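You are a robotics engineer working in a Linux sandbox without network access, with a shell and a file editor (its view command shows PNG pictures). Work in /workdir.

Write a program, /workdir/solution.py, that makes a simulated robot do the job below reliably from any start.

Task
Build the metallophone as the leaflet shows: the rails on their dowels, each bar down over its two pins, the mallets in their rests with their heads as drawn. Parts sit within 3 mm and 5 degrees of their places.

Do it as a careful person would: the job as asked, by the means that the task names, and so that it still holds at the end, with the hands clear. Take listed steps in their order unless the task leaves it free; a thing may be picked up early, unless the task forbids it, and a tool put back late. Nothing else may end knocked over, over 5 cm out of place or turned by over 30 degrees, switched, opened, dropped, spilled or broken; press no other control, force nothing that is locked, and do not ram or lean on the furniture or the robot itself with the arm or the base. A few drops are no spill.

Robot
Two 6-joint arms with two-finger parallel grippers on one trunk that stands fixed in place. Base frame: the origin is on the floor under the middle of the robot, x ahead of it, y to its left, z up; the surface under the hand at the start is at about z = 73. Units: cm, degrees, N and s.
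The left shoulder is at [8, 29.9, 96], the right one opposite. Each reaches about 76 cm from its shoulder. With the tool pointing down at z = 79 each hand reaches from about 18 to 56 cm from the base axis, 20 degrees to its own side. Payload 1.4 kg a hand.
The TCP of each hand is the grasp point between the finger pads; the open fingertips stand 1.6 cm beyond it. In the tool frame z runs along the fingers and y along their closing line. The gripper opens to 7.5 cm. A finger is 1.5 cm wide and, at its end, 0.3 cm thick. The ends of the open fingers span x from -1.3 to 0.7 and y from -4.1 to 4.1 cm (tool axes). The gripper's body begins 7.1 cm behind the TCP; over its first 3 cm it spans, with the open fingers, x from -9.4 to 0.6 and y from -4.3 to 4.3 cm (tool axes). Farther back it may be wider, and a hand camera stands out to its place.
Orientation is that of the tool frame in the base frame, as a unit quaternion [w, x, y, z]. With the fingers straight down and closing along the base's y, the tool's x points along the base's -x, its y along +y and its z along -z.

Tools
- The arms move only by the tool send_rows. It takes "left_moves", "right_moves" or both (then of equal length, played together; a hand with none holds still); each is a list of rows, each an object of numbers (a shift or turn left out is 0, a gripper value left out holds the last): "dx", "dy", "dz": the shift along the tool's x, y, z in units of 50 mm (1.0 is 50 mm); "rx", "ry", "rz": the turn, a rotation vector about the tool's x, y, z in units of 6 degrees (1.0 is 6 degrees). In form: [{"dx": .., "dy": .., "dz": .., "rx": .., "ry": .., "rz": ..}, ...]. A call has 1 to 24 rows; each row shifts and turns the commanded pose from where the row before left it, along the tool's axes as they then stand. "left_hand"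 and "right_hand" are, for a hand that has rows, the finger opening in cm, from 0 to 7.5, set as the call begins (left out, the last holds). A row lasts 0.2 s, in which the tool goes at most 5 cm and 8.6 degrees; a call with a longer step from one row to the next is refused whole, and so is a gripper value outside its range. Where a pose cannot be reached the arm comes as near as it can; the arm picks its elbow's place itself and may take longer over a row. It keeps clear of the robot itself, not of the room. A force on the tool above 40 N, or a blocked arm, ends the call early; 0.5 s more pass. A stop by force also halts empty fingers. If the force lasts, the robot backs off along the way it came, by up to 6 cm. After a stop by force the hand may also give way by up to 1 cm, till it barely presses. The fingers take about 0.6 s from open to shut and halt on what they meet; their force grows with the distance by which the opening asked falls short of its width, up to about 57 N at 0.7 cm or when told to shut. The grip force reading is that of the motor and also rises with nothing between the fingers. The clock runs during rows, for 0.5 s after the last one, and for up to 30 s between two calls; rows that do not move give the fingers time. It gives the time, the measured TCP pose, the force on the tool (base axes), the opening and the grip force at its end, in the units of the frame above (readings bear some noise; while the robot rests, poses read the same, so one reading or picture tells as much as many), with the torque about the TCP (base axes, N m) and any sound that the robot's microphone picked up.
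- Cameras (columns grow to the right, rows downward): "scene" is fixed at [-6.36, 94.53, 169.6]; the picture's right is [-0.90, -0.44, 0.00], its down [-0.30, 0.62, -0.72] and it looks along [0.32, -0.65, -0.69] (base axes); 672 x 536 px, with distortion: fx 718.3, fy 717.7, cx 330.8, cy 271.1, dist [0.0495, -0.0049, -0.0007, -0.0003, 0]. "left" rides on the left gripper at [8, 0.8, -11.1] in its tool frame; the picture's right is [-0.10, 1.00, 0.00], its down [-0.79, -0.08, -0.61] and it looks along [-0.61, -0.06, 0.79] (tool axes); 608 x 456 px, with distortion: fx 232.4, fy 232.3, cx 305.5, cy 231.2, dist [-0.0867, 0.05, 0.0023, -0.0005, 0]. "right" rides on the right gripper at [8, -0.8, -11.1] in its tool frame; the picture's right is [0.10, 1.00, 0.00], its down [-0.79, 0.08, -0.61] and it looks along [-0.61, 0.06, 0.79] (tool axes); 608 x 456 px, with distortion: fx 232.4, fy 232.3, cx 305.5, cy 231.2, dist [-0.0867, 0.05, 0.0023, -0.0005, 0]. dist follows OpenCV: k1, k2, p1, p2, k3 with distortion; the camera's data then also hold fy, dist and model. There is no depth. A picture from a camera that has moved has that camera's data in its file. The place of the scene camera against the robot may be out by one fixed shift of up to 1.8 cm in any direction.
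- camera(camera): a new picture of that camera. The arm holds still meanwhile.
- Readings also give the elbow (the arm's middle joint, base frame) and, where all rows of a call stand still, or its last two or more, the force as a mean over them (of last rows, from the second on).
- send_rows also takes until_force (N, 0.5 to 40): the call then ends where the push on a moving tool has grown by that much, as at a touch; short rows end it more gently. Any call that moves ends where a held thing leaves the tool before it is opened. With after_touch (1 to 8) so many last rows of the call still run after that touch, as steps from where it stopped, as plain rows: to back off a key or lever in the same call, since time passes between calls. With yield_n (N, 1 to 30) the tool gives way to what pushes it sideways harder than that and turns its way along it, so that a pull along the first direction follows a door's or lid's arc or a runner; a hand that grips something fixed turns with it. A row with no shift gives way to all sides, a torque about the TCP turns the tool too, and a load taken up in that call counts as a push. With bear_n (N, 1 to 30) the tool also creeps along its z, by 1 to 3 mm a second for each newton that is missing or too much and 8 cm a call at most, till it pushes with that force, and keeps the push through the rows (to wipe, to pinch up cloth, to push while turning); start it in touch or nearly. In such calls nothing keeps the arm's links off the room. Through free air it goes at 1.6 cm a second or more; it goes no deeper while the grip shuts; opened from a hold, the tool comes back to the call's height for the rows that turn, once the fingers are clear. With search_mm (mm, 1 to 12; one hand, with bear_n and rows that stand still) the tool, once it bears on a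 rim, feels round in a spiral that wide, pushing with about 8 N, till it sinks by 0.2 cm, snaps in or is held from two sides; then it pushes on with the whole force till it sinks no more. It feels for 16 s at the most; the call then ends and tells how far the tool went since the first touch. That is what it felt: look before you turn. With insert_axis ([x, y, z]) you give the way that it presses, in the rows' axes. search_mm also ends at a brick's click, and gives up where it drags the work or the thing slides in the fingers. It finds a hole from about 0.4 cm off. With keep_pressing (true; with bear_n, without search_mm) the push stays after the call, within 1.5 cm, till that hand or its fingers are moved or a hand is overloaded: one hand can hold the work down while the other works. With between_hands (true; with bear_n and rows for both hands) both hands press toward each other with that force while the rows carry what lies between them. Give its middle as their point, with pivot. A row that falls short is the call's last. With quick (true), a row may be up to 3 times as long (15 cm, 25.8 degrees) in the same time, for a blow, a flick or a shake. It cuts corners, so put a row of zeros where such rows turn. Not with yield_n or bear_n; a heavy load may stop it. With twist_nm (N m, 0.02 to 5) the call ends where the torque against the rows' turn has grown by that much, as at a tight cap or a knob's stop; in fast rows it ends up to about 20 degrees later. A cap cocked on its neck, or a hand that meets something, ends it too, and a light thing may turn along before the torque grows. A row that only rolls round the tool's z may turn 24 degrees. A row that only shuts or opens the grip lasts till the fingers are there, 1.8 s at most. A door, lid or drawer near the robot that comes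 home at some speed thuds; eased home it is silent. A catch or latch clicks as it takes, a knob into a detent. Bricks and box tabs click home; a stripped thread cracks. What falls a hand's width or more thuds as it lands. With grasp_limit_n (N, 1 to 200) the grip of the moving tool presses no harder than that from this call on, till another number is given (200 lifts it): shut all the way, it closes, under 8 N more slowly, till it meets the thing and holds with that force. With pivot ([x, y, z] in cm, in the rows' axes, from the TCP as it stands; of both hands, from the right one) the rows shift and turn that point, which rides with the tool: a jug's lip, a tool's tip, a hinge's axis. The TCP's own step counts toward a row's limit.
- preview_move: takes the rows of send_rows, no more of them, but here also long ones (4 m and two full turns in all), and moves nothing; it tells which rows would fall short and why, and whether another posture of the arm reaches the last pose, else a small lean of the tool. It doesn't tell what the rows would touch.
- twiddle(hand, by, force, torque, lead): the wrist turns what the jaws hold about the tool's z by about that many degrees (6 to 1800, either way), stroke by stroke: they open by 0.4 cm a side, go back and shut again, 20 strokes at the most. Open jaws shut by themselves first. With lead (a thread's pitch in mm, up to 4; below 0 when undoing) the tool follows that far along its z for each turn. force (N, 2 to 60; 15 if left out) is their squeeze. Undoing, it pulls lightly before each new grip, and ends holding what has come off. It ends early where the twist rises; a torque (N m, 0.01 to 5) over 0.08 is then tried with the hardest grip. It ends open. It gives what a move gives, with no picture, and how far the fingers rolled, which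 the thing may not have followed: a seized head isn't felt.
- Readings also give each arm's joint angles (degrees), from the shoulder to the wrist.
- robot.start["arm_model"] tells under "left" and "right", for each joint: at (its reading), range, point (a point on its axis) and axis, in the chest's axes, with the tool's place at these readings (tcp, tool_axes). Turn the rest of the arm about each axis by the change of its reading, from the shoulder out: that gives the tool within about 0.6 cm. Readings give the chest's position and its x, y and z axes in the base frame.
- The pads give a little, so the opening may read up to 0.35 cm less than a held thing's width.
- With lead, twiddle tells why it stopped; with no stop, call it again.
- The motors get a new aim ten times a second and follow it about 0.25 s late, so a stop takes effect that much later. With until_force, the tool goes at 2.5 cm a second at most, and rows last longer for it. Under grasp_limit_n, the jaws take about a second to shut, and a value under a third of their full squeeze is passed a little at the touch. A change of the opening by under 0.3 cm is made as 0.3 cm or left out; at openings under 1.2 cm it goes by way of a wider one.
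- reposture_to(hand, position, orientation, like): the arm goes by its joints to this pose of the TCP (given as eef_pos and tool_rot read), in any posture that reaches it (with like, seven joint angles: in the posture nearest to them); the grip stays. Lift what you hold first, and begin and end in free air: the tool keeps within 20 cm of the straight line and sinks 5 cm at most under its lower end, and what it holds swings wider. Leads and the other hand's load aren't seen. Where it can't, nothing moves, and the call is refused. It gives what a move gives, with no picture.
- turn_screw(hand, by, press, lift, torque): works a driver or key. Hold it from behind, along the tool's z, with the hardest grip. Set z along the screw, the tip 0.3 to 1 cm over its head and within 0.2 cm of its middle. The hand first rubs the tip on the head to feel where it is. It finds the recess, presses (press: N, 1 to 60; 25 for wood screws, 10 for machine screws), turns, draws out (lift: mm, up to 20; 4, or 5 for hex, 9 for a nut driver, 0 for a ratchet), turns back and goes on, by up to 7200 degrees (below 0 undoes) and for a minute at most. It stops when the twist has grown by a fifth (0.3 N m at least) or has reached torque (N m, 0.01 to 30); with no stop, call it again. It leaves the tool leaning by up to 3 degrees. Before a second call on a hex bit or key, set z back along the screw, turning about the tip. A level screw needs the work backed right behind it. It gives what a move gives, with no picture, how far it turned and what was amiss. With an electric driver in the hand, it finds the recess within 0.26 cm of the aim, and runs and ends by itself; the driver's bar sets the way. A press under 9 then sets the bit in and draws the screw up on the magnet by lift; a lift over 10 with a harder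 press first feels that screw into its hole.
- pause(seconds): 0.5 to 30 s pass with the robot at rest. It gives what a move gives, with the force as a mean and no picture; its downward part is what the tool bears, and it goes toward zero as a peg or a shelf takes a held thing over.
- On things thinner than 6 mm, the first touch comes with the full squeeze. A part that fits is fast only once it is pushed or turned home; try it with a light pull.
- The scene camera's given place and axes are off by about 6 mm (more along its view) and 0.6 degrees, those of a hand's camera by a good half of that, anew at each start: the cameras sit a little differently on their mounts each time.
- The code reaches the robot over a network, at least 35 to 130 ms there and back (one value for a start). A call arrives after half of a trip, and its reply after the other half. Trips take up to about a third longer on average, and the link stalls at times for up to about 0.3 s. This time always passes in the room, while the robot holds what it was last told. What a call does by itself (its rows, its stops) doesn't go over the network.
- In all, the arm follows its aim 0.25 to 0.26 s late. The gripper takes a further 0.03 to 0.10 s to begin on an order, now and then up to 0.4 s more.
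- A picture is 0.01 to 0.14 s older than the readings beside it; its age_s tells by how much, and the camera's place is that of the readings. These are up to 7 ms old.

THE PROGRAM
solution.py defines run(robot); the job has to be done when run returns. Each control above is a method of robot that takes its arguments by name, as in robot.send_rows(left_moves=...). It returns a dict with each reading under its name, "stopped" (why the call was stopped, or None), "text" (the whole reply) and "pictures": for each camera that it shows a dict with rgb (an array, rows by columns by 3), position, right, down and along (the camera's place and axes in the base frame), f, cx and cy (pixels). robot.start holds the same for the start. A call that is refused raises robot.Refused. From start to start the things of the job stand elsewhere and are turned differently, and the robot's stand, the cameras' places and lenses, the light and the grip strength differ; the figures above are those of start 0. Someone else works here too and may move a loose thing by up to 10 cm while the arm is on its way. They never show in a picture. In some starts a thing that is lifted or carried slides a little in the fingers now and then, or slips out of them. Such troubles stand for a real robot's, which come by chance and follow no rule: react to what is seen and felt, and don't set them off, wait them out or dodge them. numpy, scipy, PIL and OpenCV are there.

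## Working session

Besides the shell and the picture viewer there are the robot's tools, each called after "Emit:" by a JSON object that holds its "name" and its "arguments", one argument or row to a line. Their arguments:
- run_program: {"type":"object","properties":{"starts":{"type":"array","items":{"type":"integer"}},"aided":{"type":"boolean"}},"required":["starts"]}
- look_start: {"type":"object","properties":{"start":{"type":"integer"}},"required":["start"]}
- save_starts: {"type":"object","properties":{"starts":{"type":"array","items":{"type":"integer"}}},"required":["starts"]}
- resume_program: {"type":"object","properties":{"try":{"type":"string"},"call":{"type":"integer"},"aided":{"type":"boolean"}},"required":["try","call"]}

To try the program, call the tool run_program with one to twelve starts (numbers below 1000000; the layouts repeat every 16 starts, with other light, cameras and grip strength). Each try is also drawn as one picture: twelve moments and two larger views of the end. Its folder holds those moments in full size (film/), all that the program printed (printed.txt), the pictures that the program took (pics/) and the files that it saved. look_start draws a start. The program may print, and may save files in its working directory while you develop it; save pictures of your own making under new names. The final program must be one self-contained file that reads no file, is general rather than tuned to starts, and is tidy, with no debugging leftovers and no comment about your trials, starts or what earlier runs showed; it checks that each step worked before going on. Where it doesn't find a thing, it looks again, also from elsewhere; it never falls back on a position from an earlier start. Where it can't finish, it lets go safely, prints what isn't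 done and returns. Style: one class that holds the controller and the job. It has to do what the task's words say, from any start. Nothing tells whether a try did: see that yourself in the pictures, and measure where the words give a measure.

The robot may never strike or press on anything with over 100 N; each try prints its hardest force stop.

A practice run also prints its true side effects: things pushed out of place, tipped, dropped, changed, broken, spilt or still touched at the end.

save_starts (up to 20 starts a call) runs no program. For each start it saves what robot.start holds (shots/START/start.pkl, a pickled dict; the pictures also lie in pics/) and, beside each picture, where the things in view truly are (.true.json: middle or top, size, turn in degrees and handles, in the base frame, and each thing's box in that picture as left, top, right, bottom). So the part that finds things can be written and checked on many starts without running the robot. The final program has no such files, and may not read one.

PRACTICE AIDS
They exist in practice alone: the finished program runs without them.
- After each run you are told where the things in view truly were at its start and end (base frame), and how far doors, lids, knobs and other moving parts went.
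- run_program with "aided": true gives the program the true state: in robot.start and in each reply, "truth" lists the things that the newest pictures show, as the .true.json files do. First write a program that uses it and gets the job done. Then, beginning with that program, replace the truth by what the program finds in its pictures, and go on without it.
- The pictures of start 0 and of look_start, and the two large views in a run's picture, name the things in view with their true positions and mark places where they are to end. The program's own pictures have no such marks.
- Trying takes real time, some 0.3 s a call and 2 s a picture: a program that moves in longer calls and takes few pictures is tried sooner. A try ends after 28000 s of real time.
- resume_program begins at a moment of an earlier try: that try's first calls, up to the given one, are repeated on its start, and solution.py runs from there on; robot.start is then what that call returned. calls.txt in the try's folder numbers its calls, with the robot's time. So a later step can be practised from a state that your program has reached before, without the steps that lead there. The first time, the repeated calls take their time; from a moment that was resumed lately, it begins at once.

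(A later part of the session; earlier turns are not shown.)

```bash
cd /workdir; ls; wc -l src/*.py dev/*.py; cat src/a_geometry.py src/b_kit.py
```

```text
dev
pics
runs
shots
solution.py
src
start0
v
   67 src/a_geometry.py
  119 src/b_kit.py
  250 src/c_pictures.py
  191 src/d_arms.py
  417 src/e_control.py
   41 dev/ba.py
   65 dev/base.py
   20 dev/devlog.py
   31 dev/e1.py
   36 dev/e2.py
   24 dev/e3.py
   17 dev/e4.py
   58 dev/e5.py
   31 dev/e6.py
   26 dev/kin.py
   20 dev/lib.py
   13 dev/t1.py
   13 dev/t2.py
   24 dev/t3.py
   20 dev/t4.py
   21 dev/t5.py
   68 dev/t6.py
   21 dev/t7.py
   13 dev/t8.py
   21 dev/t9.py
  126 dev/vis0.py
   46 dev/x.py
 1799 total
"""Builds the metallophone: rails on the dowels, bars over the pins, mallets in their rests.

Poses are 4 x 4 matrices, lengths are in cm. Things are kept in the frame of the work board
(x away from the robot, y to its left, z = 0 on its top). Each picture of a hand camera is
matched with a model of the kit. That tells where the hand truly is, where the parts lie and
how a part sits in the fingers, and the moves are corrected by it.
"""
import itertools
from types import SimpleNamespace

import cv2
import numpy as np
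from numpy.linalg import inv, norm
from scipy.spatial.transform import Rotation


# ---------------------------------------------------------------- geometry

def frame(axes=np.eye(3), origin=(0, 0, 0)):
    pose = np.eye(4)
    pose[:3, :3], pose[:3, 3] = axes, origin
    return pose


def turn(x=0, y=0, z=0):
    """The turn by a rotation vector in degrees."""
    return frame(cv2.Rodrigues(np.radians([x, y, z]))[0])


def shift(x=0, y=0, z=0):
    return frame(origin=(x, y, z))


def level(x, y, z, yaw=0):
    return shift(x, y, z) @ turn(z=yaw)


def heading(pose):
    return np.degrees(np.arctan2(pose[1, 0], pose[0, 0]))


def apply(pose, points):
    return np.asarray(points) @ pose[:3, :3].T + pose[:3, 3]


def twist(pose):
    """A small motion as six numbers: its shift, and its turn in radians."""
    return np.r_[pose[:3, 3], Rotation.from_matrix(pose[:3, :3]).as_rotvec()]


def motion(six):
    return frame(cv2.Rodrigues(np.array(six[3:], float))[0], six[:3])


def spread(cm, degrees):
    """The covariance of a twist with these standard deviations."""
    return np.diag(np.r_[np.ones(3) * cm, np.ones(3) * np.radians(degrees)] ** 2)


def unit(vectors):
    return vectors / (norm(vectors, axis=-1, keepdims=True) + 1e-12)


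def grid(*axes):
    return np.array(list(itertools.product(*axes)), float)


# ---------------------------------------------------------------- the kit

TABLE, BOARD, WOOD, DARK = (62, 85, 62), (190, 158, 107), (204, 156, 97), (125, 95, 68)
FELT, SHAFT, HEAD = (151, 65, 55), (225, 190, 120), (40, 38, 36)
BAR_COLOURS = dict(red=(218, 73, 57), orange=(239, 133, 42), yellow=(247, 215, 56),
                   green=(110, 180, 90), teal=(65, 178, 166), blue=(67, 100, 181),
                   purple=(155, 92, 172), pink=(253, 164, 182))
PIN_PITCH, PIN_TOP, FELT_TOP, RAIL_TOP, BAR_TOP = 3.854, 2.9, 1.58, 1.36, 0.49
BOX_TOP, RAIL_SEAT, DOWEL_TOP, RACK_TOP, SHAFT_RADIUS = 3.24, 3.37, 4.6, 1.2, 0.29
DOWELS = np.array([[[3.22 + side * 2.49, -15.81], [3.22 + side * 3.87, 15.81]] for side in (1, -1)])


def make_thing(name, kind, blocks=(), discs=(), rods=(), balls=(), **more):
    """A thing of blocks (x0, x1, y0, y1, z0, z1, colour), discs (middle, radius) on its tops,
    rods (end, end, radius) and balls (middle, radius, colour), with points along its edges."""
    bounds = np.sort(np.array([b[:6] for b in blocks], float).reshape(-1, 3, 2))
    points, along = [np.zeros((0, 3))], [np.zeros((0, 3))]
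    for block, axis in itertools.product(bounds, range(3)):
        length = np.ptp(block[axis])
        count = int(np.clip(length / 0.35, 1, 80))
        stations = list(block)
        stations[axis] = block[axis, 0] + length * (np.arange(count) + 0.5) / count
        points.append(grid(*stations))
        along.append(np.tile(np.eye(3)[axis], (4 * count, 1)))
    solids = list(bounds)
    solids += [np.c_[np.minimum(a, b) - r * (np.equal(a, b)), np.maximum(a, b) + r * np.equal(a, b)]
               for a, b, r in rods]
    solids += [np.c_[np.subtract(c, 0.9 * r), np.add(c, 0.9 * r)] for c, r, _ in balls]
    return SimpleNamespace(name=name, kind=kind, pose=None, bounds=bounds, solids=np.array(solids),
                           colours=np.array([b[6] for b in blocks], float), discs=discs, rods=rods,
                           balls=balls, seated=False, points=np.vstack(points), along=np.vstack(along), **more)


def make_board():
    blocks = [(-17, 17, -39, 39, -0.9, 0, BOARD)]
    for side in (1, -1):
        for y in (26.7, 30.3):
            blocks.append((-4.47, 15.77, side * y - 0.37, side * y + 0.37, 0, RACK_TOP, DARK))
        for y in (22.52, 33.55):
            span = (side * y - 0.47, side * y + 0.47)
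            blocks += [(-12.65, -9.55, *span, 0, 1.13, DARK), (-12.65, -11.45, *span, 1.13, 1.85, DARK),
                       (-10.75, -9.55, *span, 1.13, 1.85, DARK)]
    return make_thing('work board', 'board', blocks)


def make_box():
    blocks = [(-9.4, -2.97, -17.5, 17.5, 0, 0.3, WOOD), (-2.97, 9.4, -17.5, 17.5, 0, 0.75, WOOD)]
    blocks += [(x, x + 0.71, -14.38, 14.38, 0.75, BOX_TOP, WOOD) for x in (-2.97, 8.69)]
    for side in (1, -1):
        span = (side * 6 - 0.48, side * 6 + 0.48)
        blocks += [(-2.97, 9.4, side * 14.38, side * 17.5, 0.75, BOX_TOP, WOOD),
                   (-9.17, -2.97, *span, 0.3, 1.92, DARK)]
        blocks += [(*x, *span, 1.92, 2.61, DARK) for x in ((-9.17, -8.29), (-7.32, -5.48), (-4.51, -2.97))]
    return make_thing('sound box', 'box', blocks,
                      discs=[((3.25, y, BOX_TOP), 0.59) for y in (-15.9, 15.9)],
                      rods=[((x, y, BOX_TOP), (x, y, DOWEL_TOP), 0.365) for x, y in DOWELS.reshape(4, 2)])


def make_rail(name):
    pins = (np.arange(8) - 3.5) * PIN_PITCH
    return make_thing(name, 'rail', [(-16.8, 16.8, -0.9, 0.9, 0, RAIL_TOP, DARK),
                                     (-14.8, 14.8, -0.6, 0.6, RAIL_TOP, FELT_TOP, FELT)],
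                      discs=[((x, 0, RAIL_TOP), 0.45) for x in (-15.81, 15.81)],
                      rods=[((x, 0, FELT_TOP), (x, 0, PIN_TOP), 0.17) for x in pins],
                      half=16.8, bearing=15.81, travel=DOWEL_TOP - RAIL_SEAT, width=PIN_PITCH + 0.34,
                      patch=(14.8, 0.6, FELT_TOP, FELT))


def make_bar(index, name):
    half = (13.49 - 0.572 * index) / 2
    return make_thing(name + ' bar', 'bar', [(-half, half, -1.1, 1.1, 0, BAR_TOP, BAR_COLOURS[name])],
                      discs=[((side * 0.554 * half, 0, BAR_TOP), 0.325) for side in (1, -1)],
                      half=half, bearing=0.554 * half, travel=PIN_TOP - FELT_TOP, width=2.2,
                      patch=(half, 1.1, BAR_TOP, BAR_COLOURS[name]))


def make_mallet(name):
    return make_thing(name, 'mallet', rods=[((-10, 0, 0), (8.1, 0, 0), SHAFT_RADIUS)],
                      balls=[((9.05, 0, 0), 0.94, HEAD)], half=10, bearing=6, travel=0.7,
                      width=2 * SHAFT_RADIUS)


def ground(points, things):
    """The height of the highest face of these things, or of the table, under each point."""
    height = np.full(len(points), -0.9)
    for thing in things:
        if len(thing.bounds) and thing.pose[2, 2] > 0.8:
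            local = apply(inv(thing.pose), np.c_[points[:, :2], np.full(len(points), thing.pose[2, 3])])
            over = (np.abs(local[:, None, :2] - thing.bounds[:, :2].mean(2))
                    < np.ptp(thing.bounds[:, :2], axis=2) / 2).all(2)
            local[:, 2] = np.where(over, thing.bounds[:, 2, 1], -99).max(1)
            height = np.maximum(height, apply(thing.pose, local)[:, 2])
    return height


def lying(part, x, y, yaw, things):
    """The pose in which a part comes to rest on these things, with its middle over (x, y)."""
    stations = np.linspace(0.1 - part.half, part.half - 0.1, int(7 * part.half))
    mallet = part.kind == 'mallet'
    points = apply(level(x, y, 0, yaw), grid(stations, [0] if mallet else [-0.6, 0, 0.6], [0]))
    needed = ground(points, things).reshape(len(stations), -1).max(1)
    if mallet:
        needed += np.sqrt(np.maximum(0.94 ** 2 - (stations - 9.05) ** 2, SHAFT_RADIUS ** 2))
    slopes = np.linspace(-0.6, 0.6, 241)
    middles = (needed - slopes[:, None] * stations).max(1)
    best = (middles + slopes * 3 * mallet + 0.05 * np.abs(slopes)).argmin()
    return level(x, y, middles[best], yaw) @ turn(y=-np.degrees(np.arctan(slopes[best])))


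def bearings(part, pose):
    """The two points at which a part is borne in its place: its holes, or where it meets the rests."""
    return apply(pose, [(part.bearing, 0, 0), (-part.bearing, 0, 0)])


def spanning(start, end):
    """The level pose midway between two points, with its x toward the second."""
    return level(*(start + end) / 2, np.degrees(np.arctan2(end[1] - start[1], end[0] - start[0])))
```

```bash
cd /workdir; cat src/c_pictures.py
```

```text
# ---------------------------------------------------------------- pictures

def make_view(picture, pose):
    """A picture, ready to be matched, whose camera is taken to be at this pose."""
    rgb = np.asarray(picture['rgb'], np.float32)
    soft = cv2.GaussianBlur(np.log(rgb + 15), (0, 0), 1.8)
    return SimpleNamespace(rgb=rgb, pose=pose, hidden=np.zeros(rgb.shape[:2], bool), dist=picture['dist'],
                           focal=np.array([picture['f'], picture['fy']]),
                           middle=np.array([picture['cx'], picture['cy']]),
                           slopes=np.stack(np.gradient(soft, axis=(1, 0)), axis=2))


def project(view, points):
    """The pixels of these points; far outside the picture for those behind the camera."""
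    local = apply(inv(view.pose), points)
    x, y = np.moveaxis(np.clip(local[..., :2] / np.maximum(local[..., 2:], 1e-3), -3, 3), -1, 0)
    k1, k2, p1, p2, k3 = view.dist
    r = x * x + y * y
    gain = 1 + r * (k1 + r * (k2 + r * k3))
    bent = np.stack([x * gain + 2 * p1 * x * y + p2 * (r + 2 * x * x),
                     y * gain + 2 * p2 * x * y + p1 * (r + 2 * y * y)], -1)
    return np.where(local[..., 2:] > 1, view.middle + view.focal * bent, -1e3)


def in_sight(view, pixels, border=4):
    size = np.array(view.hidden.shape[::-1])
    inside = ((pixels > border) & (pixels < size - 1 - border)).all(-1)
    column, row = np.moveaxis(np.clip(pixels + 0.5, 0, size - 1).astype(int), -1, 0)
    return inside & ~view.hidden[row, column]


def read(image, pixels, mode=cv2.INTER_LINEAR):
    return cv2.remap(image, pixels.astype(np.float32), None, mode, borderMode=cv2.BORDER_REPLICATE)


def cast(scene, eye, rays):
    """What the rays meet first: its distance, the plane of its face, its colour and whose it is."""
    depth = (-0.9 - eye[2]) / np.minimum(rays[:, 2], -1e-6)
    plane = np.tile([0, 0, 1, -0.9], (len(rays), 1))
    colour = np.tile(np.array(TABLE, float), (len(rays), 1))
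    owner = np.full(len(rays), -1)
    for number, thing in enumerate(scene):
        if not len(thing.bounds):
            continue
        bounds = thing.bounds - apply(inv(thing.pose), eye)[:, None]
        local = rays @ thing.pose[:3, :3] + 1e-12
        hull = np.c_[bounds[..., 0].min(0), bounds[..., 1].max(0)] / local[:, :, None]
        near = np.flatnonzero(hull.min(2).max(1) < hull.max(2).min(1))
        a, b = (bounds[None, :, :, i] / local[near, None] for i in (0, 1))
        entry, leave = np.minimum(a, b), np.maximum(a, b).min(2)
        reach = entry.max(2)
        reach[(reach > leave) | (reach < 0)] = np.inf
        block = reach.argmin(1)
        first = np.flatnonzero(reach.min(1) < depth[near])
        hit, block = near[first], block[first]
        depth[hit] = reach[first, block]
        normal = thing.pose[:3, :3].T[entry[first, block].argmax(1)]
        plane[hit] = np.c_[normal, (normal * (eye + rays[hit] * depth[hit, None])).sum(1)]
        colour[hit] = thing.colours[block] * (0.5 + 0.5 * np.abs(normal[:, 2:]))
        owner[hit] = number
    return depth, plane, colour, owner


def round_edges(thing, eye):
    """Points on the rims of a thing's discs and on the outlines of its rods and balls, seen from
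    the eye; with each its direction, and the colour to the left of that direction if known."""
    angle = np.arange(16)[:, None] * np.pi / 8
    rings = [(c, r, np.eye(3)[0], np.eye(3)[1], (np.nan,) * 3) for c, r in thing.discs]
    for middle, radius, colour in thing.balls:
        sight = unit(middle - eye)
        first = unit(np.cross(sight, (0.6, 0.8, 0)))
        rings.append((middle, radius, np.cross(sight, first), first, colour))
    found = [np.zeros((0, 9))]
    for middle, radius, u, v, colour in rings:
        found.append(np.c_[middle + radius * (np.cos(angle) * u + np.sin(angle) * v),
                           np.cos(angle) * v - np.sin(angle) * u, np.tile(colour, (16, 1))])
    for a, b, radius in thing.rods:
        count = int(norm(np.subtract(b, a)) / 0.4)
        axis = np.linspace(a, b, count + 2)[1:-1]
        direction = unit(np.subtract(b, a))
        for side in (1, -1):
            found.append(np.c_[axis + side * radius * unit(np.cross(direction, axis - eye)),
                               np.tile(direction, (count, 1)), np.full((count, 3), np.nan)])
    return np.split(np.vstack(found), 3, axis=1)


def outline(view, things, scene):
    """The edges of these things that the picture ought to show: points, their directions, the
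    change of colour across them (zero where it can't be foretold) and whose they are."""
    eye, rows = view.pose[:3, 3], []
    for number, thing in enumerate(things):
        points, along, colour = round_edges(thing, apply(inv(thing.pose), eye))
        straight = np.arange(len(thing.points) + len(points)) < len(thing.points)
        rows.append(np.c_[apply(thing.pose, np.vstack([thing.points, points])),
                          np.vstack([thing.along, along]) @ thing.pose[:3, :3].T,
                          np.vstack([np.full_like(thing.points, np.nan), colour]),
                          straight, np.full(len(straight), number)])
    rows = np.vstack(rows)
    rows = rows[in_sight(view, project(view, rows[:, :3]))]
    rays = rows[:, :3] - eye
    rows = rows[(cast(scene, eye, unit(rays))[0] > norm(rays, axis=1) - 0.05)
                & (norm(np.cross(unit(rays), rows[:, 3:6]), axis=1) > 0.2)]
    rays = unit(rows[:, :3] - eye)
    across = unit(np.cross(rays, rows[:, 3:6])) / view.focal[0]
    sides = [cast(scene, eye, rays + step * across) for step in (-2.2, -0.3, 0.3, 2.2)]
    before, here, after = ((np.abs(a[1] - b[1]).max(1) > 0.04) | (np.abs(a[2] - b[2]).max(1) > 1)
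                           for a, b in zip(sides, sides[1:]))
    straight = rows[:, 9] > 0
    left = np.where(straight[:, None], sides[1][2], rows[:, 6:9])
    change = np.nan_to_num(np.log(sides[2][2] + 15) - np.log(left + 15))
    change -= np.clip(change.mean(1, keepdims=True), -0.4, 0.4)
    change = unit(change) * (norm(change, axis=1, keepdims=True) > 0.22)
    keep = ~straight | (here & ~before & ~after)
    return SimpleNamespace(points=rows[keep, :3], along=rows[keep, 3:6], change=change[keep],
                           owner=rows[keep, 10].astype(int))


def edge_pixels(view, edges, pivot):
    """Where the edges show, their normals there, and how they move with a twist about the pivot."""
    pixels = project(view, edges.points)
    tangent = unit(project(view, edges.points + 0.01 * edges.along) - pixels)
    flow = [project(view, apply(pivot @ motion(1e-4 * step) @ inv(pivot), edges.points)) - pixels
            for step in np.eye(6)]
    return pixels, np.c_[-tangent[:, 1], tangent[:, 0]], np.stack(flow, -1) / 1e-4


def hunt(view, edges, pivot, doubt):
    """The twist about the pivot that best lays the edges on the picture's, by a wide search."""
    rng = np.random.default_rng(0)
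    some = rng.permutation(len(edges.points))[:260]
    pixels, normals, flow = (a[some] for a in edge_pixels(view, edges, pivot))
    change = edges.change[some]
    reach = np.sqrt(np.einsum('nai,ij,naj->na', flow, doubt, flow))
    cells = int(np.clip(1.4 * np.percentile(reach, 85), 4, 30))
    steps = 2.0 * np.arange(-cells, cells + 1)
    window = pixels[:, None] + grid(steps, steps)
    slope = sum(read(view.slopes[:, :, i].copy(), window) * normals[:, i, None, None] for i in (0, 1))
    merit = np.where(change.any(1)[:, None], np.tanh(np.einsum('nwc,nc->nw', slope, change) / 0.06),
                     0.5 * np.tanh(norm(slope, axis=2) / 0.08))
    merit = np.where(in_sight(view, window, 1), np.maximum(merit, -0.2), 0.2)
    root = np.linalg.cholesky(doubt)
    tries = np.vstack([np.zeros(6), 1.3 * rng.normal(size=(4000, 6))])
    for stride in (0.6, 0.4, 0.25, 0.15, 0.08, 0.04):
        cell = np.clip(np.rint(flow @ root @ tries.T / 2).astype(int) + cells, 0, 2 * cells)
        score = np.take_along_axis(merit, cell[:, 0] * len(steps) + cell[:, 1], 1).mean(0)
        best = tries[np.argsort(0.003 * (tries ** 2).sum(1) - score)[:25]]
        tries = np.vstack([best, np.repeat(best, 40, 0) + stride * rng.normal(size=(1000, 6))])
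    return root @ best[0]


def refine(view, edges, pivot, doubt, start, widths):
    """Settles edges, drawn as moved by the twist start, on the picture's nearest ones.
    Gives the whole twist, its covariance, and how well each edge was met (0 to 1)."""
    pixels, normals, flow = edge_pixels(view, edges, pivot @ motion(start))
    flow = np.einsum('na,nai->ni', normals, flow)
    offsets = np.arange(-2.5 * widths[0] - 2, 2.5 * widths[0] + 2.1, 0.5)
    line = pixels[:, None] + offsets[:, None] * normals[:, None]
    strip = sum(read(view.rgb, line + aside * normals[:, None, ::-1] * (1, -1), cv2.INTER_CUBIC)
                for aside in (-1, 0, 1)).clip(0) / 3
    steep = norm(strip[:, 3:] - strip[:, :-3], axis=2) / 1.5
    change = np.log(strip[:, 4:-1] + 15) - np.log(strip[:, 1:-4] + 15)
    agrees = (np.einsum('nwc,nc->nw', unit(change), edges.change) > 0.05) | ~edges.change.any(1)[:, None]
    a, b, c = steep[:, :-2], steep[:, 1:-1], steep[:, 2:]
    peaks = offsets[1:-4] + 0.75 + 0.25 * (a - c) / np.minimum(a - 2 * b + c, -1e-6)
    weight = ((b > a) & (b >= c) & (b > 4) & agrees) * b * b / (b * b + 100)
    step = np.zeros(6)
    for width in np.repeat(widths, 3):
        pull = weight * np.exp(-0.5 * ((peaks - (flow @ step)[:, None]) / width) ** 2)
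        total = pull.sum(1)
        met = total / (total + 0.15)
        trust = met / (1 + width ** 2)
        cover = inv(flow.T @ (flow * trust[:, None]) + inv(doubt))
        step = cover @ (flow.T @ (trust * (pull * peaks).sum(1) / (total + 1e-9)) - inv(doubt) @ start)
    return twist(motion(start) @ motion(step)), cover, met


def match(view, draw, pivot, doubt, wide=True):
    """Fits the edges that draw(move) gives to the picture. Gives the move that fits best, the
    covariance of its twist about the pivot, the edges and how well each was met; or None."""
    found, result = np.zeros(6), None
    for widths in [None] * wide + [(2.5, 1.8, 1.3), (1.3, 1.0, 0.8, 0.8)]:
        edges = draw(pivot @ motion(found) @ inv(pivot))
        if len(edges.points) < 12:
            return None
        if widths is None:
            found = hunt(view, edges, pivot, doubt)
        else:
            found, cover, met = refine(view, edges, pivot, doubt, found, widths)
            result = SimpleNamespace(move=pivot @ motion(found) @ inv(pivot), twist=found, cover=cover,
                                     edges=edges, met=met, score=met.mean())
    return result


def posed(thing, pose):
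    """A copy of a thing or a view at another pose."""
    return SimpleNamespace(**{**vars(thing), 'pose': pose})


def match_things(view, things, others, pivot, doubt, wide=True):
    """Fits these things as one body; the others stand where they are and may hide them."""
    def draw(move):
        group = [posed(thing, move @ thing.pose) for thing in things]
        return outline(view, group, group + others)
    return match(view, draw, pivot, doubt, wide)


def likeness(rgb, colour, rivals):
    """How much more each pixel looks like this colour than like the rival ones (0 to 1)."""
    def features(values):
        logs = np.log(np.asarray(values, np.float32) + 15)
        return logs - 0.7 * logs.mean(-1, keepdims=True)
    seen = features(rgb)
    distances = [((seen - features(c)) ** 2).sum(-1) for c in [colour] + [c for c in rivals if c != colour]]
    return 1 / (1 + np.exp(np.clip((distances[0] - np.min(distances[1:], axis=0)) / 0.015, -30, 30)))


def plan_view(view, corner, size, height, step):
    """The picture laid out on the level plane at this height, and which of its cells are seen."""
    x, y = np.meshgrid(*(corner[i] + step * np.arange(int(size[i] / step)) for i in (0, 1)))
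    pixels = project(view, np.dstack([x, y, np.full_like(x, height)]))
    return read(view.rgb, pixels), in_sight(view, pixels)


def best_fits(evidence, corner, step, template, reach, yaws, count):
    """The places (x, y, yaw) at which template(x, y) best agrees with the evidence of a plan view."""
    x, y = np.meshgrid(*[step * np.arange(-int(reach / step), int(reach / step) + 1)] * 2)
    scores = np.array([cv2.filter2D(evidence.astype(np.float32), -1,
                                    template(x * cos + y * sin, y * cos - x * sin).astype(np.float32),
                                    borderType=cv2.BORDER_CONSTANT)
                       for cos, sin in zip(np.cos(np.radians(yaws)), np.sin(np.radians(yaws)))])
    best, found = scores.max(0), []
    for _ in range(count):
        row, column = np.unravel_index(best.argmax(), best.shape)
        yaw = yaws[scores[:, row, column].argmax()]
        found.append((best[row, column], corner[0] + step * column, corner[1] + step * row, yaw))
        along = unit(np.array([np.cos(np.radians(yaw)), np.sin(np.radians(yaw))])) * reach / step / 2
        ends = [tuple(int(v) for v in (column, row) + side * along) for side in (1, -1)]
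        cv2.line(best, *ends, -1e9, int(max(3 / step, 6)))
    return found


def oblong(half_length, half_width, border):
    """A template for an oblong patch that ends where it should."""
    def template(x, y):
        inside = (np.abs(x) < half_length) & (np.abs(y) < half_width)
        around = (np.abs(x) < half_length + 2 * border) & (np.abs(y) < half_width + border) & ~inside
        return (inside - 0.7 * around) / inside.sum()
    return template
```

```bash
cd /workdir; cat src/d_arms.py
```

```text
# ---------------------------------------------------------------- hands and arms

SIDES = dict(left=1, right=-1)
DOWN = turn(y=180)
FINGER_FRONT, FINGER_END, WIDEST = 0.66, 1.6, 7.5
# Along a finger: z, the x of its back edge, and its thickness (tool axes).
FINGER = np.array([(1.6, -0.3, 0.24), (0, -1.73, 0.53), (-1.2, -2.48, 0.73), (-3, -3.58, 1.46),
                   (-4.8, -8.0, 2.2), (-6.3, -9.0, 2.7)])
JOINT_LIMITS = np.array([(-100, -80, 20, -87, -80, -117), (100, 110, 170, 87, 80, 117)])


def camera_mount(hand):
    side = SIDES[hand]
    along = unit(np.array([-0.609, -0.0596 * side, 0.791]))
    down = unit(np.cross(along, (-0.0974 * side, 0.9953, 0)))
    return frame(np.c_[np.cross(down, along), down, along], (8, 0.8 * side, -11.1))


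def finger_sections(heights):
    return [np.interp(-heights, -FINGER[:, 0], FINGER[:, i]) for i in (1, 2)]


def finger_edges(tool, opening):
    """The outlines of both fingers as their own camera sees them, dark against what is behind."""
    rows = []
    for side in (1, -1):
        z = np.linspace(1.3, -4.5, 36)
        outer = np.c_[np.full_like(z, FINGER_FRONT), side * (opening / 2 + finger_sections(z)[1]), z]
        z = np.linspace(-2.8, 1.2, 30)
        inner = np.c_[finger_sections(z)[0], np.full_like(z, side * opening / 2), z]
        rows += [np.c_[line, side * unit(np.gradient(line, axis=0))] for line in (outer, inner)]
    rows = np.vstack(rows)
    return SimpleNamespace(points=apply(tool, rows[:, :3]), along=rows[:, 3:] @ tool[:3, :3].T,
                           change=np.tile(unit(-np.ones(3)), (len(rows), 1)))


def hand_shadow(view, tool, opening):
    """The pixels that the hand itself covers."""
    mask = np.zeros(view.hidden.shape, np.uint8)
    pieces = [[(x, side * (opening / 2 + y), z) for z, back, thick in pair
               for x in (back, FINGER_FRONT) for y in (0, thick)]
              for side in (1, -1) for pair in zip(FINGER, FINGER[1:])]
    for piece in pieces + [grid((-9.4, 0.8), (-6.3, 6.3), (-5.4, -12.5))]:
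        cv2.fillConvexPoly(mask, cv2.convexHull(project(view, apply(tool, piece)).astype(np.int32)), 1)
    return cv2.dilate(mask, np.ones((7, 7))) > 0


def hand_points(opening):
    """Points on the fingers, the gripper's body, the camera and the wrist, each with the room it needs."""
    rows = []
    heights = np.array([1.6, 1.2, 0.7, 0.2, -0.5, -1.2, -2, -3, -4, -4.8, -6])
    for z, back, thick in zip(heights, *finger_sections(heights)):
        across = np.linspace(back, FINGER_FRONT, int((FINGER_FRONT - back) / (0.4 if z > -1 else 0.8)) + 2)
        for side in (1, -1):
            rows.append(grid(across, side * (opening / 2 + np.array([0, thick])), [z], [0.06 * (1.6 - z)]))
    rows.append(grid(np.linspace(-9.4, 0.7, 7), np.linspace(-6.2, 6.2, 9), (-7, -10), [0.9]))
    rows.append(grid((-7.5, -4.4, -1.3), (-3, 0, 3), (-13, -17, -21), [1.5]))
    rows.append(grid((7, 8.7, 10.4), (-2.4, -0.8, 0.8, 2.4), (-10.4, -12, -14), [0.9]))
    return np.vstack(rows)


def room(points, things):
    """The least distance of these points (x, y, z, room needed) from the things, less their room."""
    least = (points[:, 2] + 0.9 - points[:, 3]).min()
    for thing in things:
        local = apply(inv(thing.pose), points[:, :3])
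        near = ((local > thing.solids[..., 0].min(0) - 3) & (local < thing.solids[..., 1].max(0) + 3)).all(1)
        if near.any():
            out = np.abs(local[near, None] - thing.solids.mean(2)) - np.ptp(thing.solids, axis=2) / 2
            distance = norm(np.maximum(out, 0), axis=2) + np.minimum(out.max(2), 0)
            least = min(least, (distance.min(1) - points[near, 3]).min())
    return least


def beyond_board(points):
    """How far these points dip into the space around the board where other things may stand."""
    x, y, z = points[:, :3].T
    return max(0, (np.minimum(2 * (x - 18), 27) - z).max(), (np.minimum(2 * (np.abs(y) - 41), 7) - z).max())


def load_points(part):
    """Points all over a part, in its own frame, each with the room it needs."""
    return np.vstack([grid(*[np.linspace(a, b, int((b - a) / 0.9) + 2) for a, b in solid], [0])
                      for solid in part.solids])


def placed(pose, points):
    return np.c_[apply(pose, points[:, :3]), points[:, 3]]


def fingertips_down(pitch):
    """The tool with the lowest corner of its fingertips at the origin, leaning about its closing line."""
    return shift(z=0.48 * np.sin(np.radians(abs(pitch)))) @ turn(y=-pitch) @ DOWN @ shift(-0.18, 0, -FINGER_END)


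def ways_to_grasp(part):
    """Each way has the tool's pose in the part's frame as the fingers close and once they hold it
    (a bar turns flat against the pads), whether the tips feel for the ground, and a cost."""
    ways = []

    def add(tool, held, cost, flush=False):
        ways.append(SimpleNamespace(tool=tool, held=held, flush=flush,
                                    cost=cost + 0.03 * abs(pitch - 10) + 1.5 * (pitch < 0)))

    for pitch, flip in itertools.product(range(-30, 55, 5), (0, 180)):
        tips = fingertips_down(pitch)
        if part.kind == 'rail':
            for pins in range(-2, 3):
                tool = level(pins * PIN_PITCH, 0, FELT_TOP + 0.15, flip + 90) @ tips
                add(tool, tool, 0.6 * pins ** 2)
        elif part.kind == 'mallet':
            for along, roll, depth in itertools.product((2, 0, 4, -2), range(-30, 31, 10), (0.6, 0.3)):
                tool = level(along, 0, 0, flip) @ turn(x=roll) @ shift(z=-depth) @ tips
                add(tool, tool, 0.3 * abs(along - 2) + 0.04 * abs(roll) + 1.5 * (depth < 0.5))
        else:
            for along in (0, -1, 1, -2.2, 2.2, -3.5, 3.5):
                middle = level(along, 0, BAR_TOP / 2, flip)
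                tool = middle @ shift(z=-BAR_TOP / 2) @ tips
                add(tool, tool, 0.8 * abs(along) + 1, flush=True)
                for roll in range(-21, 22, 3) if along == 0 else [0]:
                    lower = shift(z=-BAR_TOP / 2 - 0.25 - 0.7 * np.tan(np.radians(abs(roll)))) @ tips
                    add(middle @ turn(x=roll) @ lower, middle @ lower, 0.8 * abs(along) + 0.15 * abs(roll))
    return ways


def links(hand, joints):
    """The frames of the six joints, each with its axis, and the tool's pose in the base frame."""
    swing, shoulder, elbow, wrist, lean, roll = joints
    steps = [shift(6, 30 * SIDES[hand], 96) @ turn(z=swing), shift(2) @ turn(y=shoulder),
             shift(z=26.4) @ turn(y=elbow - 90), shift(24.5, 0, 6) @ turn(y=wrist - 90),
             shift(z=-7.41) @ turn(x=lean), DOWN @ turn(z=roll), shift(4.4, 0, 16.63)]
    *frames, tool = itertools.accumulate(steps, np.matmul)
    return list(zip(frames, (2, 1, 1, 1, 0, 2))), tool


def tool_at(hand, joints):
    return links(hand, joints)[1]


def joints_at(hand, tools):
    """The joint angles for one or many poses of the tool in the base frame; nan beyond reach."""
    axes = tools[..., :3, :3]
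    wrist = tools[..., :3, 3] - axes @ (4.4, 0, 16.63) - (6, 30 * SIDES[hand], 96)
    swing = np.arctan2(wrist[..., 1], wrist[..., 0])
    cos, sin = np.cos(swing)[..., None], np.sin(swing)[..., None]
    ahead, aside = cos * axes[..., 0, :] + sin * axes[..., 1, :], cos * axes[..., 1, :] - sin * axes[..., 0, :]
    slope = np.arctan2(-ahead[..., 2], -axes[..., 2, 2])
    out = np.hypot(wrist[..., 0], wrist[..., 1]) - 2 + 7.41 * np.sin(slope)
    up = wrist[..., 2] + 7.41 * np.cos(slope)
    forearm = np.hypot(24.5, 6)
    cosine = (out ** 2 + up ** 2 - 26.4 ** 2 - forearm ** 2) / (2 * 26.4 * forearm)
    bend = np.arccos(np.where(np.abs(cosine) <= 1, cosine, np.nan))
    shoulder = np.arctan2(out, up) - np.arctan2(forearm * np.sin(bend), 26.4 + forearm * np.cos(bend))
    elbow = bend + np.arctan2(6, 24.5)
    return np.degrees(np.stack([swing, shoulder, elbow, slope + np.pi - shoulder - elbow,
                                np.arcsin(np.clip(aside[..., 2], -1, 1)),
                                np.arctan2(aside[..., 0], aside[..., 1])], -1))


def leeway(joints):
    """By how many degrees the joints keep off their limits; far below zero beyond reach."""
    gaps = np.minimum(joints - JOINT_LIMITS[0], JOINT_LIMITS[1] - joints) / (1, 1, 2.5, 1, 1, 1)
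    return np.nan_to_num(gaps, nan=-99).min(-1)


def error_sources(hand, joints):
    """How the tool moves, in its own axes, with each joint and with a twist of the arm's base."""
    frames, tool = links(hand, joints)
    back = inv(tool)
    local = [(back @ pose, axis) for pose, axis in frames]
    by_joint = np.array([np.r_[np.cross(pose[:3, 3], pose[:3, axis]), pose[:3, axis]] for pose, axis in local]).T
    base = back @ shift(6, 30 * SIDES[hand], 96)
    axes = base[:3, :3]
    return by_joint, np.block([[axes, np.cross(base[:3, 3], axes.T).T], [np.zeros((3, 3)), axes]])


def error_kernel(some, others):
    """The covariance between the reading errors of an arm at two lists of moments."""
    def gather(moments):
        return (np.array([getattr(m, key) for m in moments]) for key in ('joints', 'way', 'by_joint', 'by_base'))
    (joints, way, by_joint, by_base), (joints2, way2, by_joint2, by_base2) = gather(some), gather(others)
    alike = np.exp(-0.5 * (((joints[:, None] - joints2) / (40, 35, 45, 45, 40, 70)) ** 2).sum(2))
    recent = np.exp(-np.abs(way[:, None] - way2) / 25)
    variance = np.radians(1) ** 2 * (np.array([0.8, 0.8, 0.8, 1.5, 1.5, 2]) ** 2
                                     + (0.35 ** 2 * alike + 0.15 ** 2 * recent)[..., None])
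    kernel = (np.einsum('iak,ijk,jbk->iajb', by_joint, variance, by_joint2)
              + np.einsum('iak,kl,jbl->iajb', by_base, spread(0.8, 0.8), by_base2, optimize=True)
              + spread(0.5, 2.2)[None, :, None] + np.einsum('ij,ab->iajb', alike, spread(0.08, 0.15)))
    return kernel.reshape(6 * len(some), -1)
```

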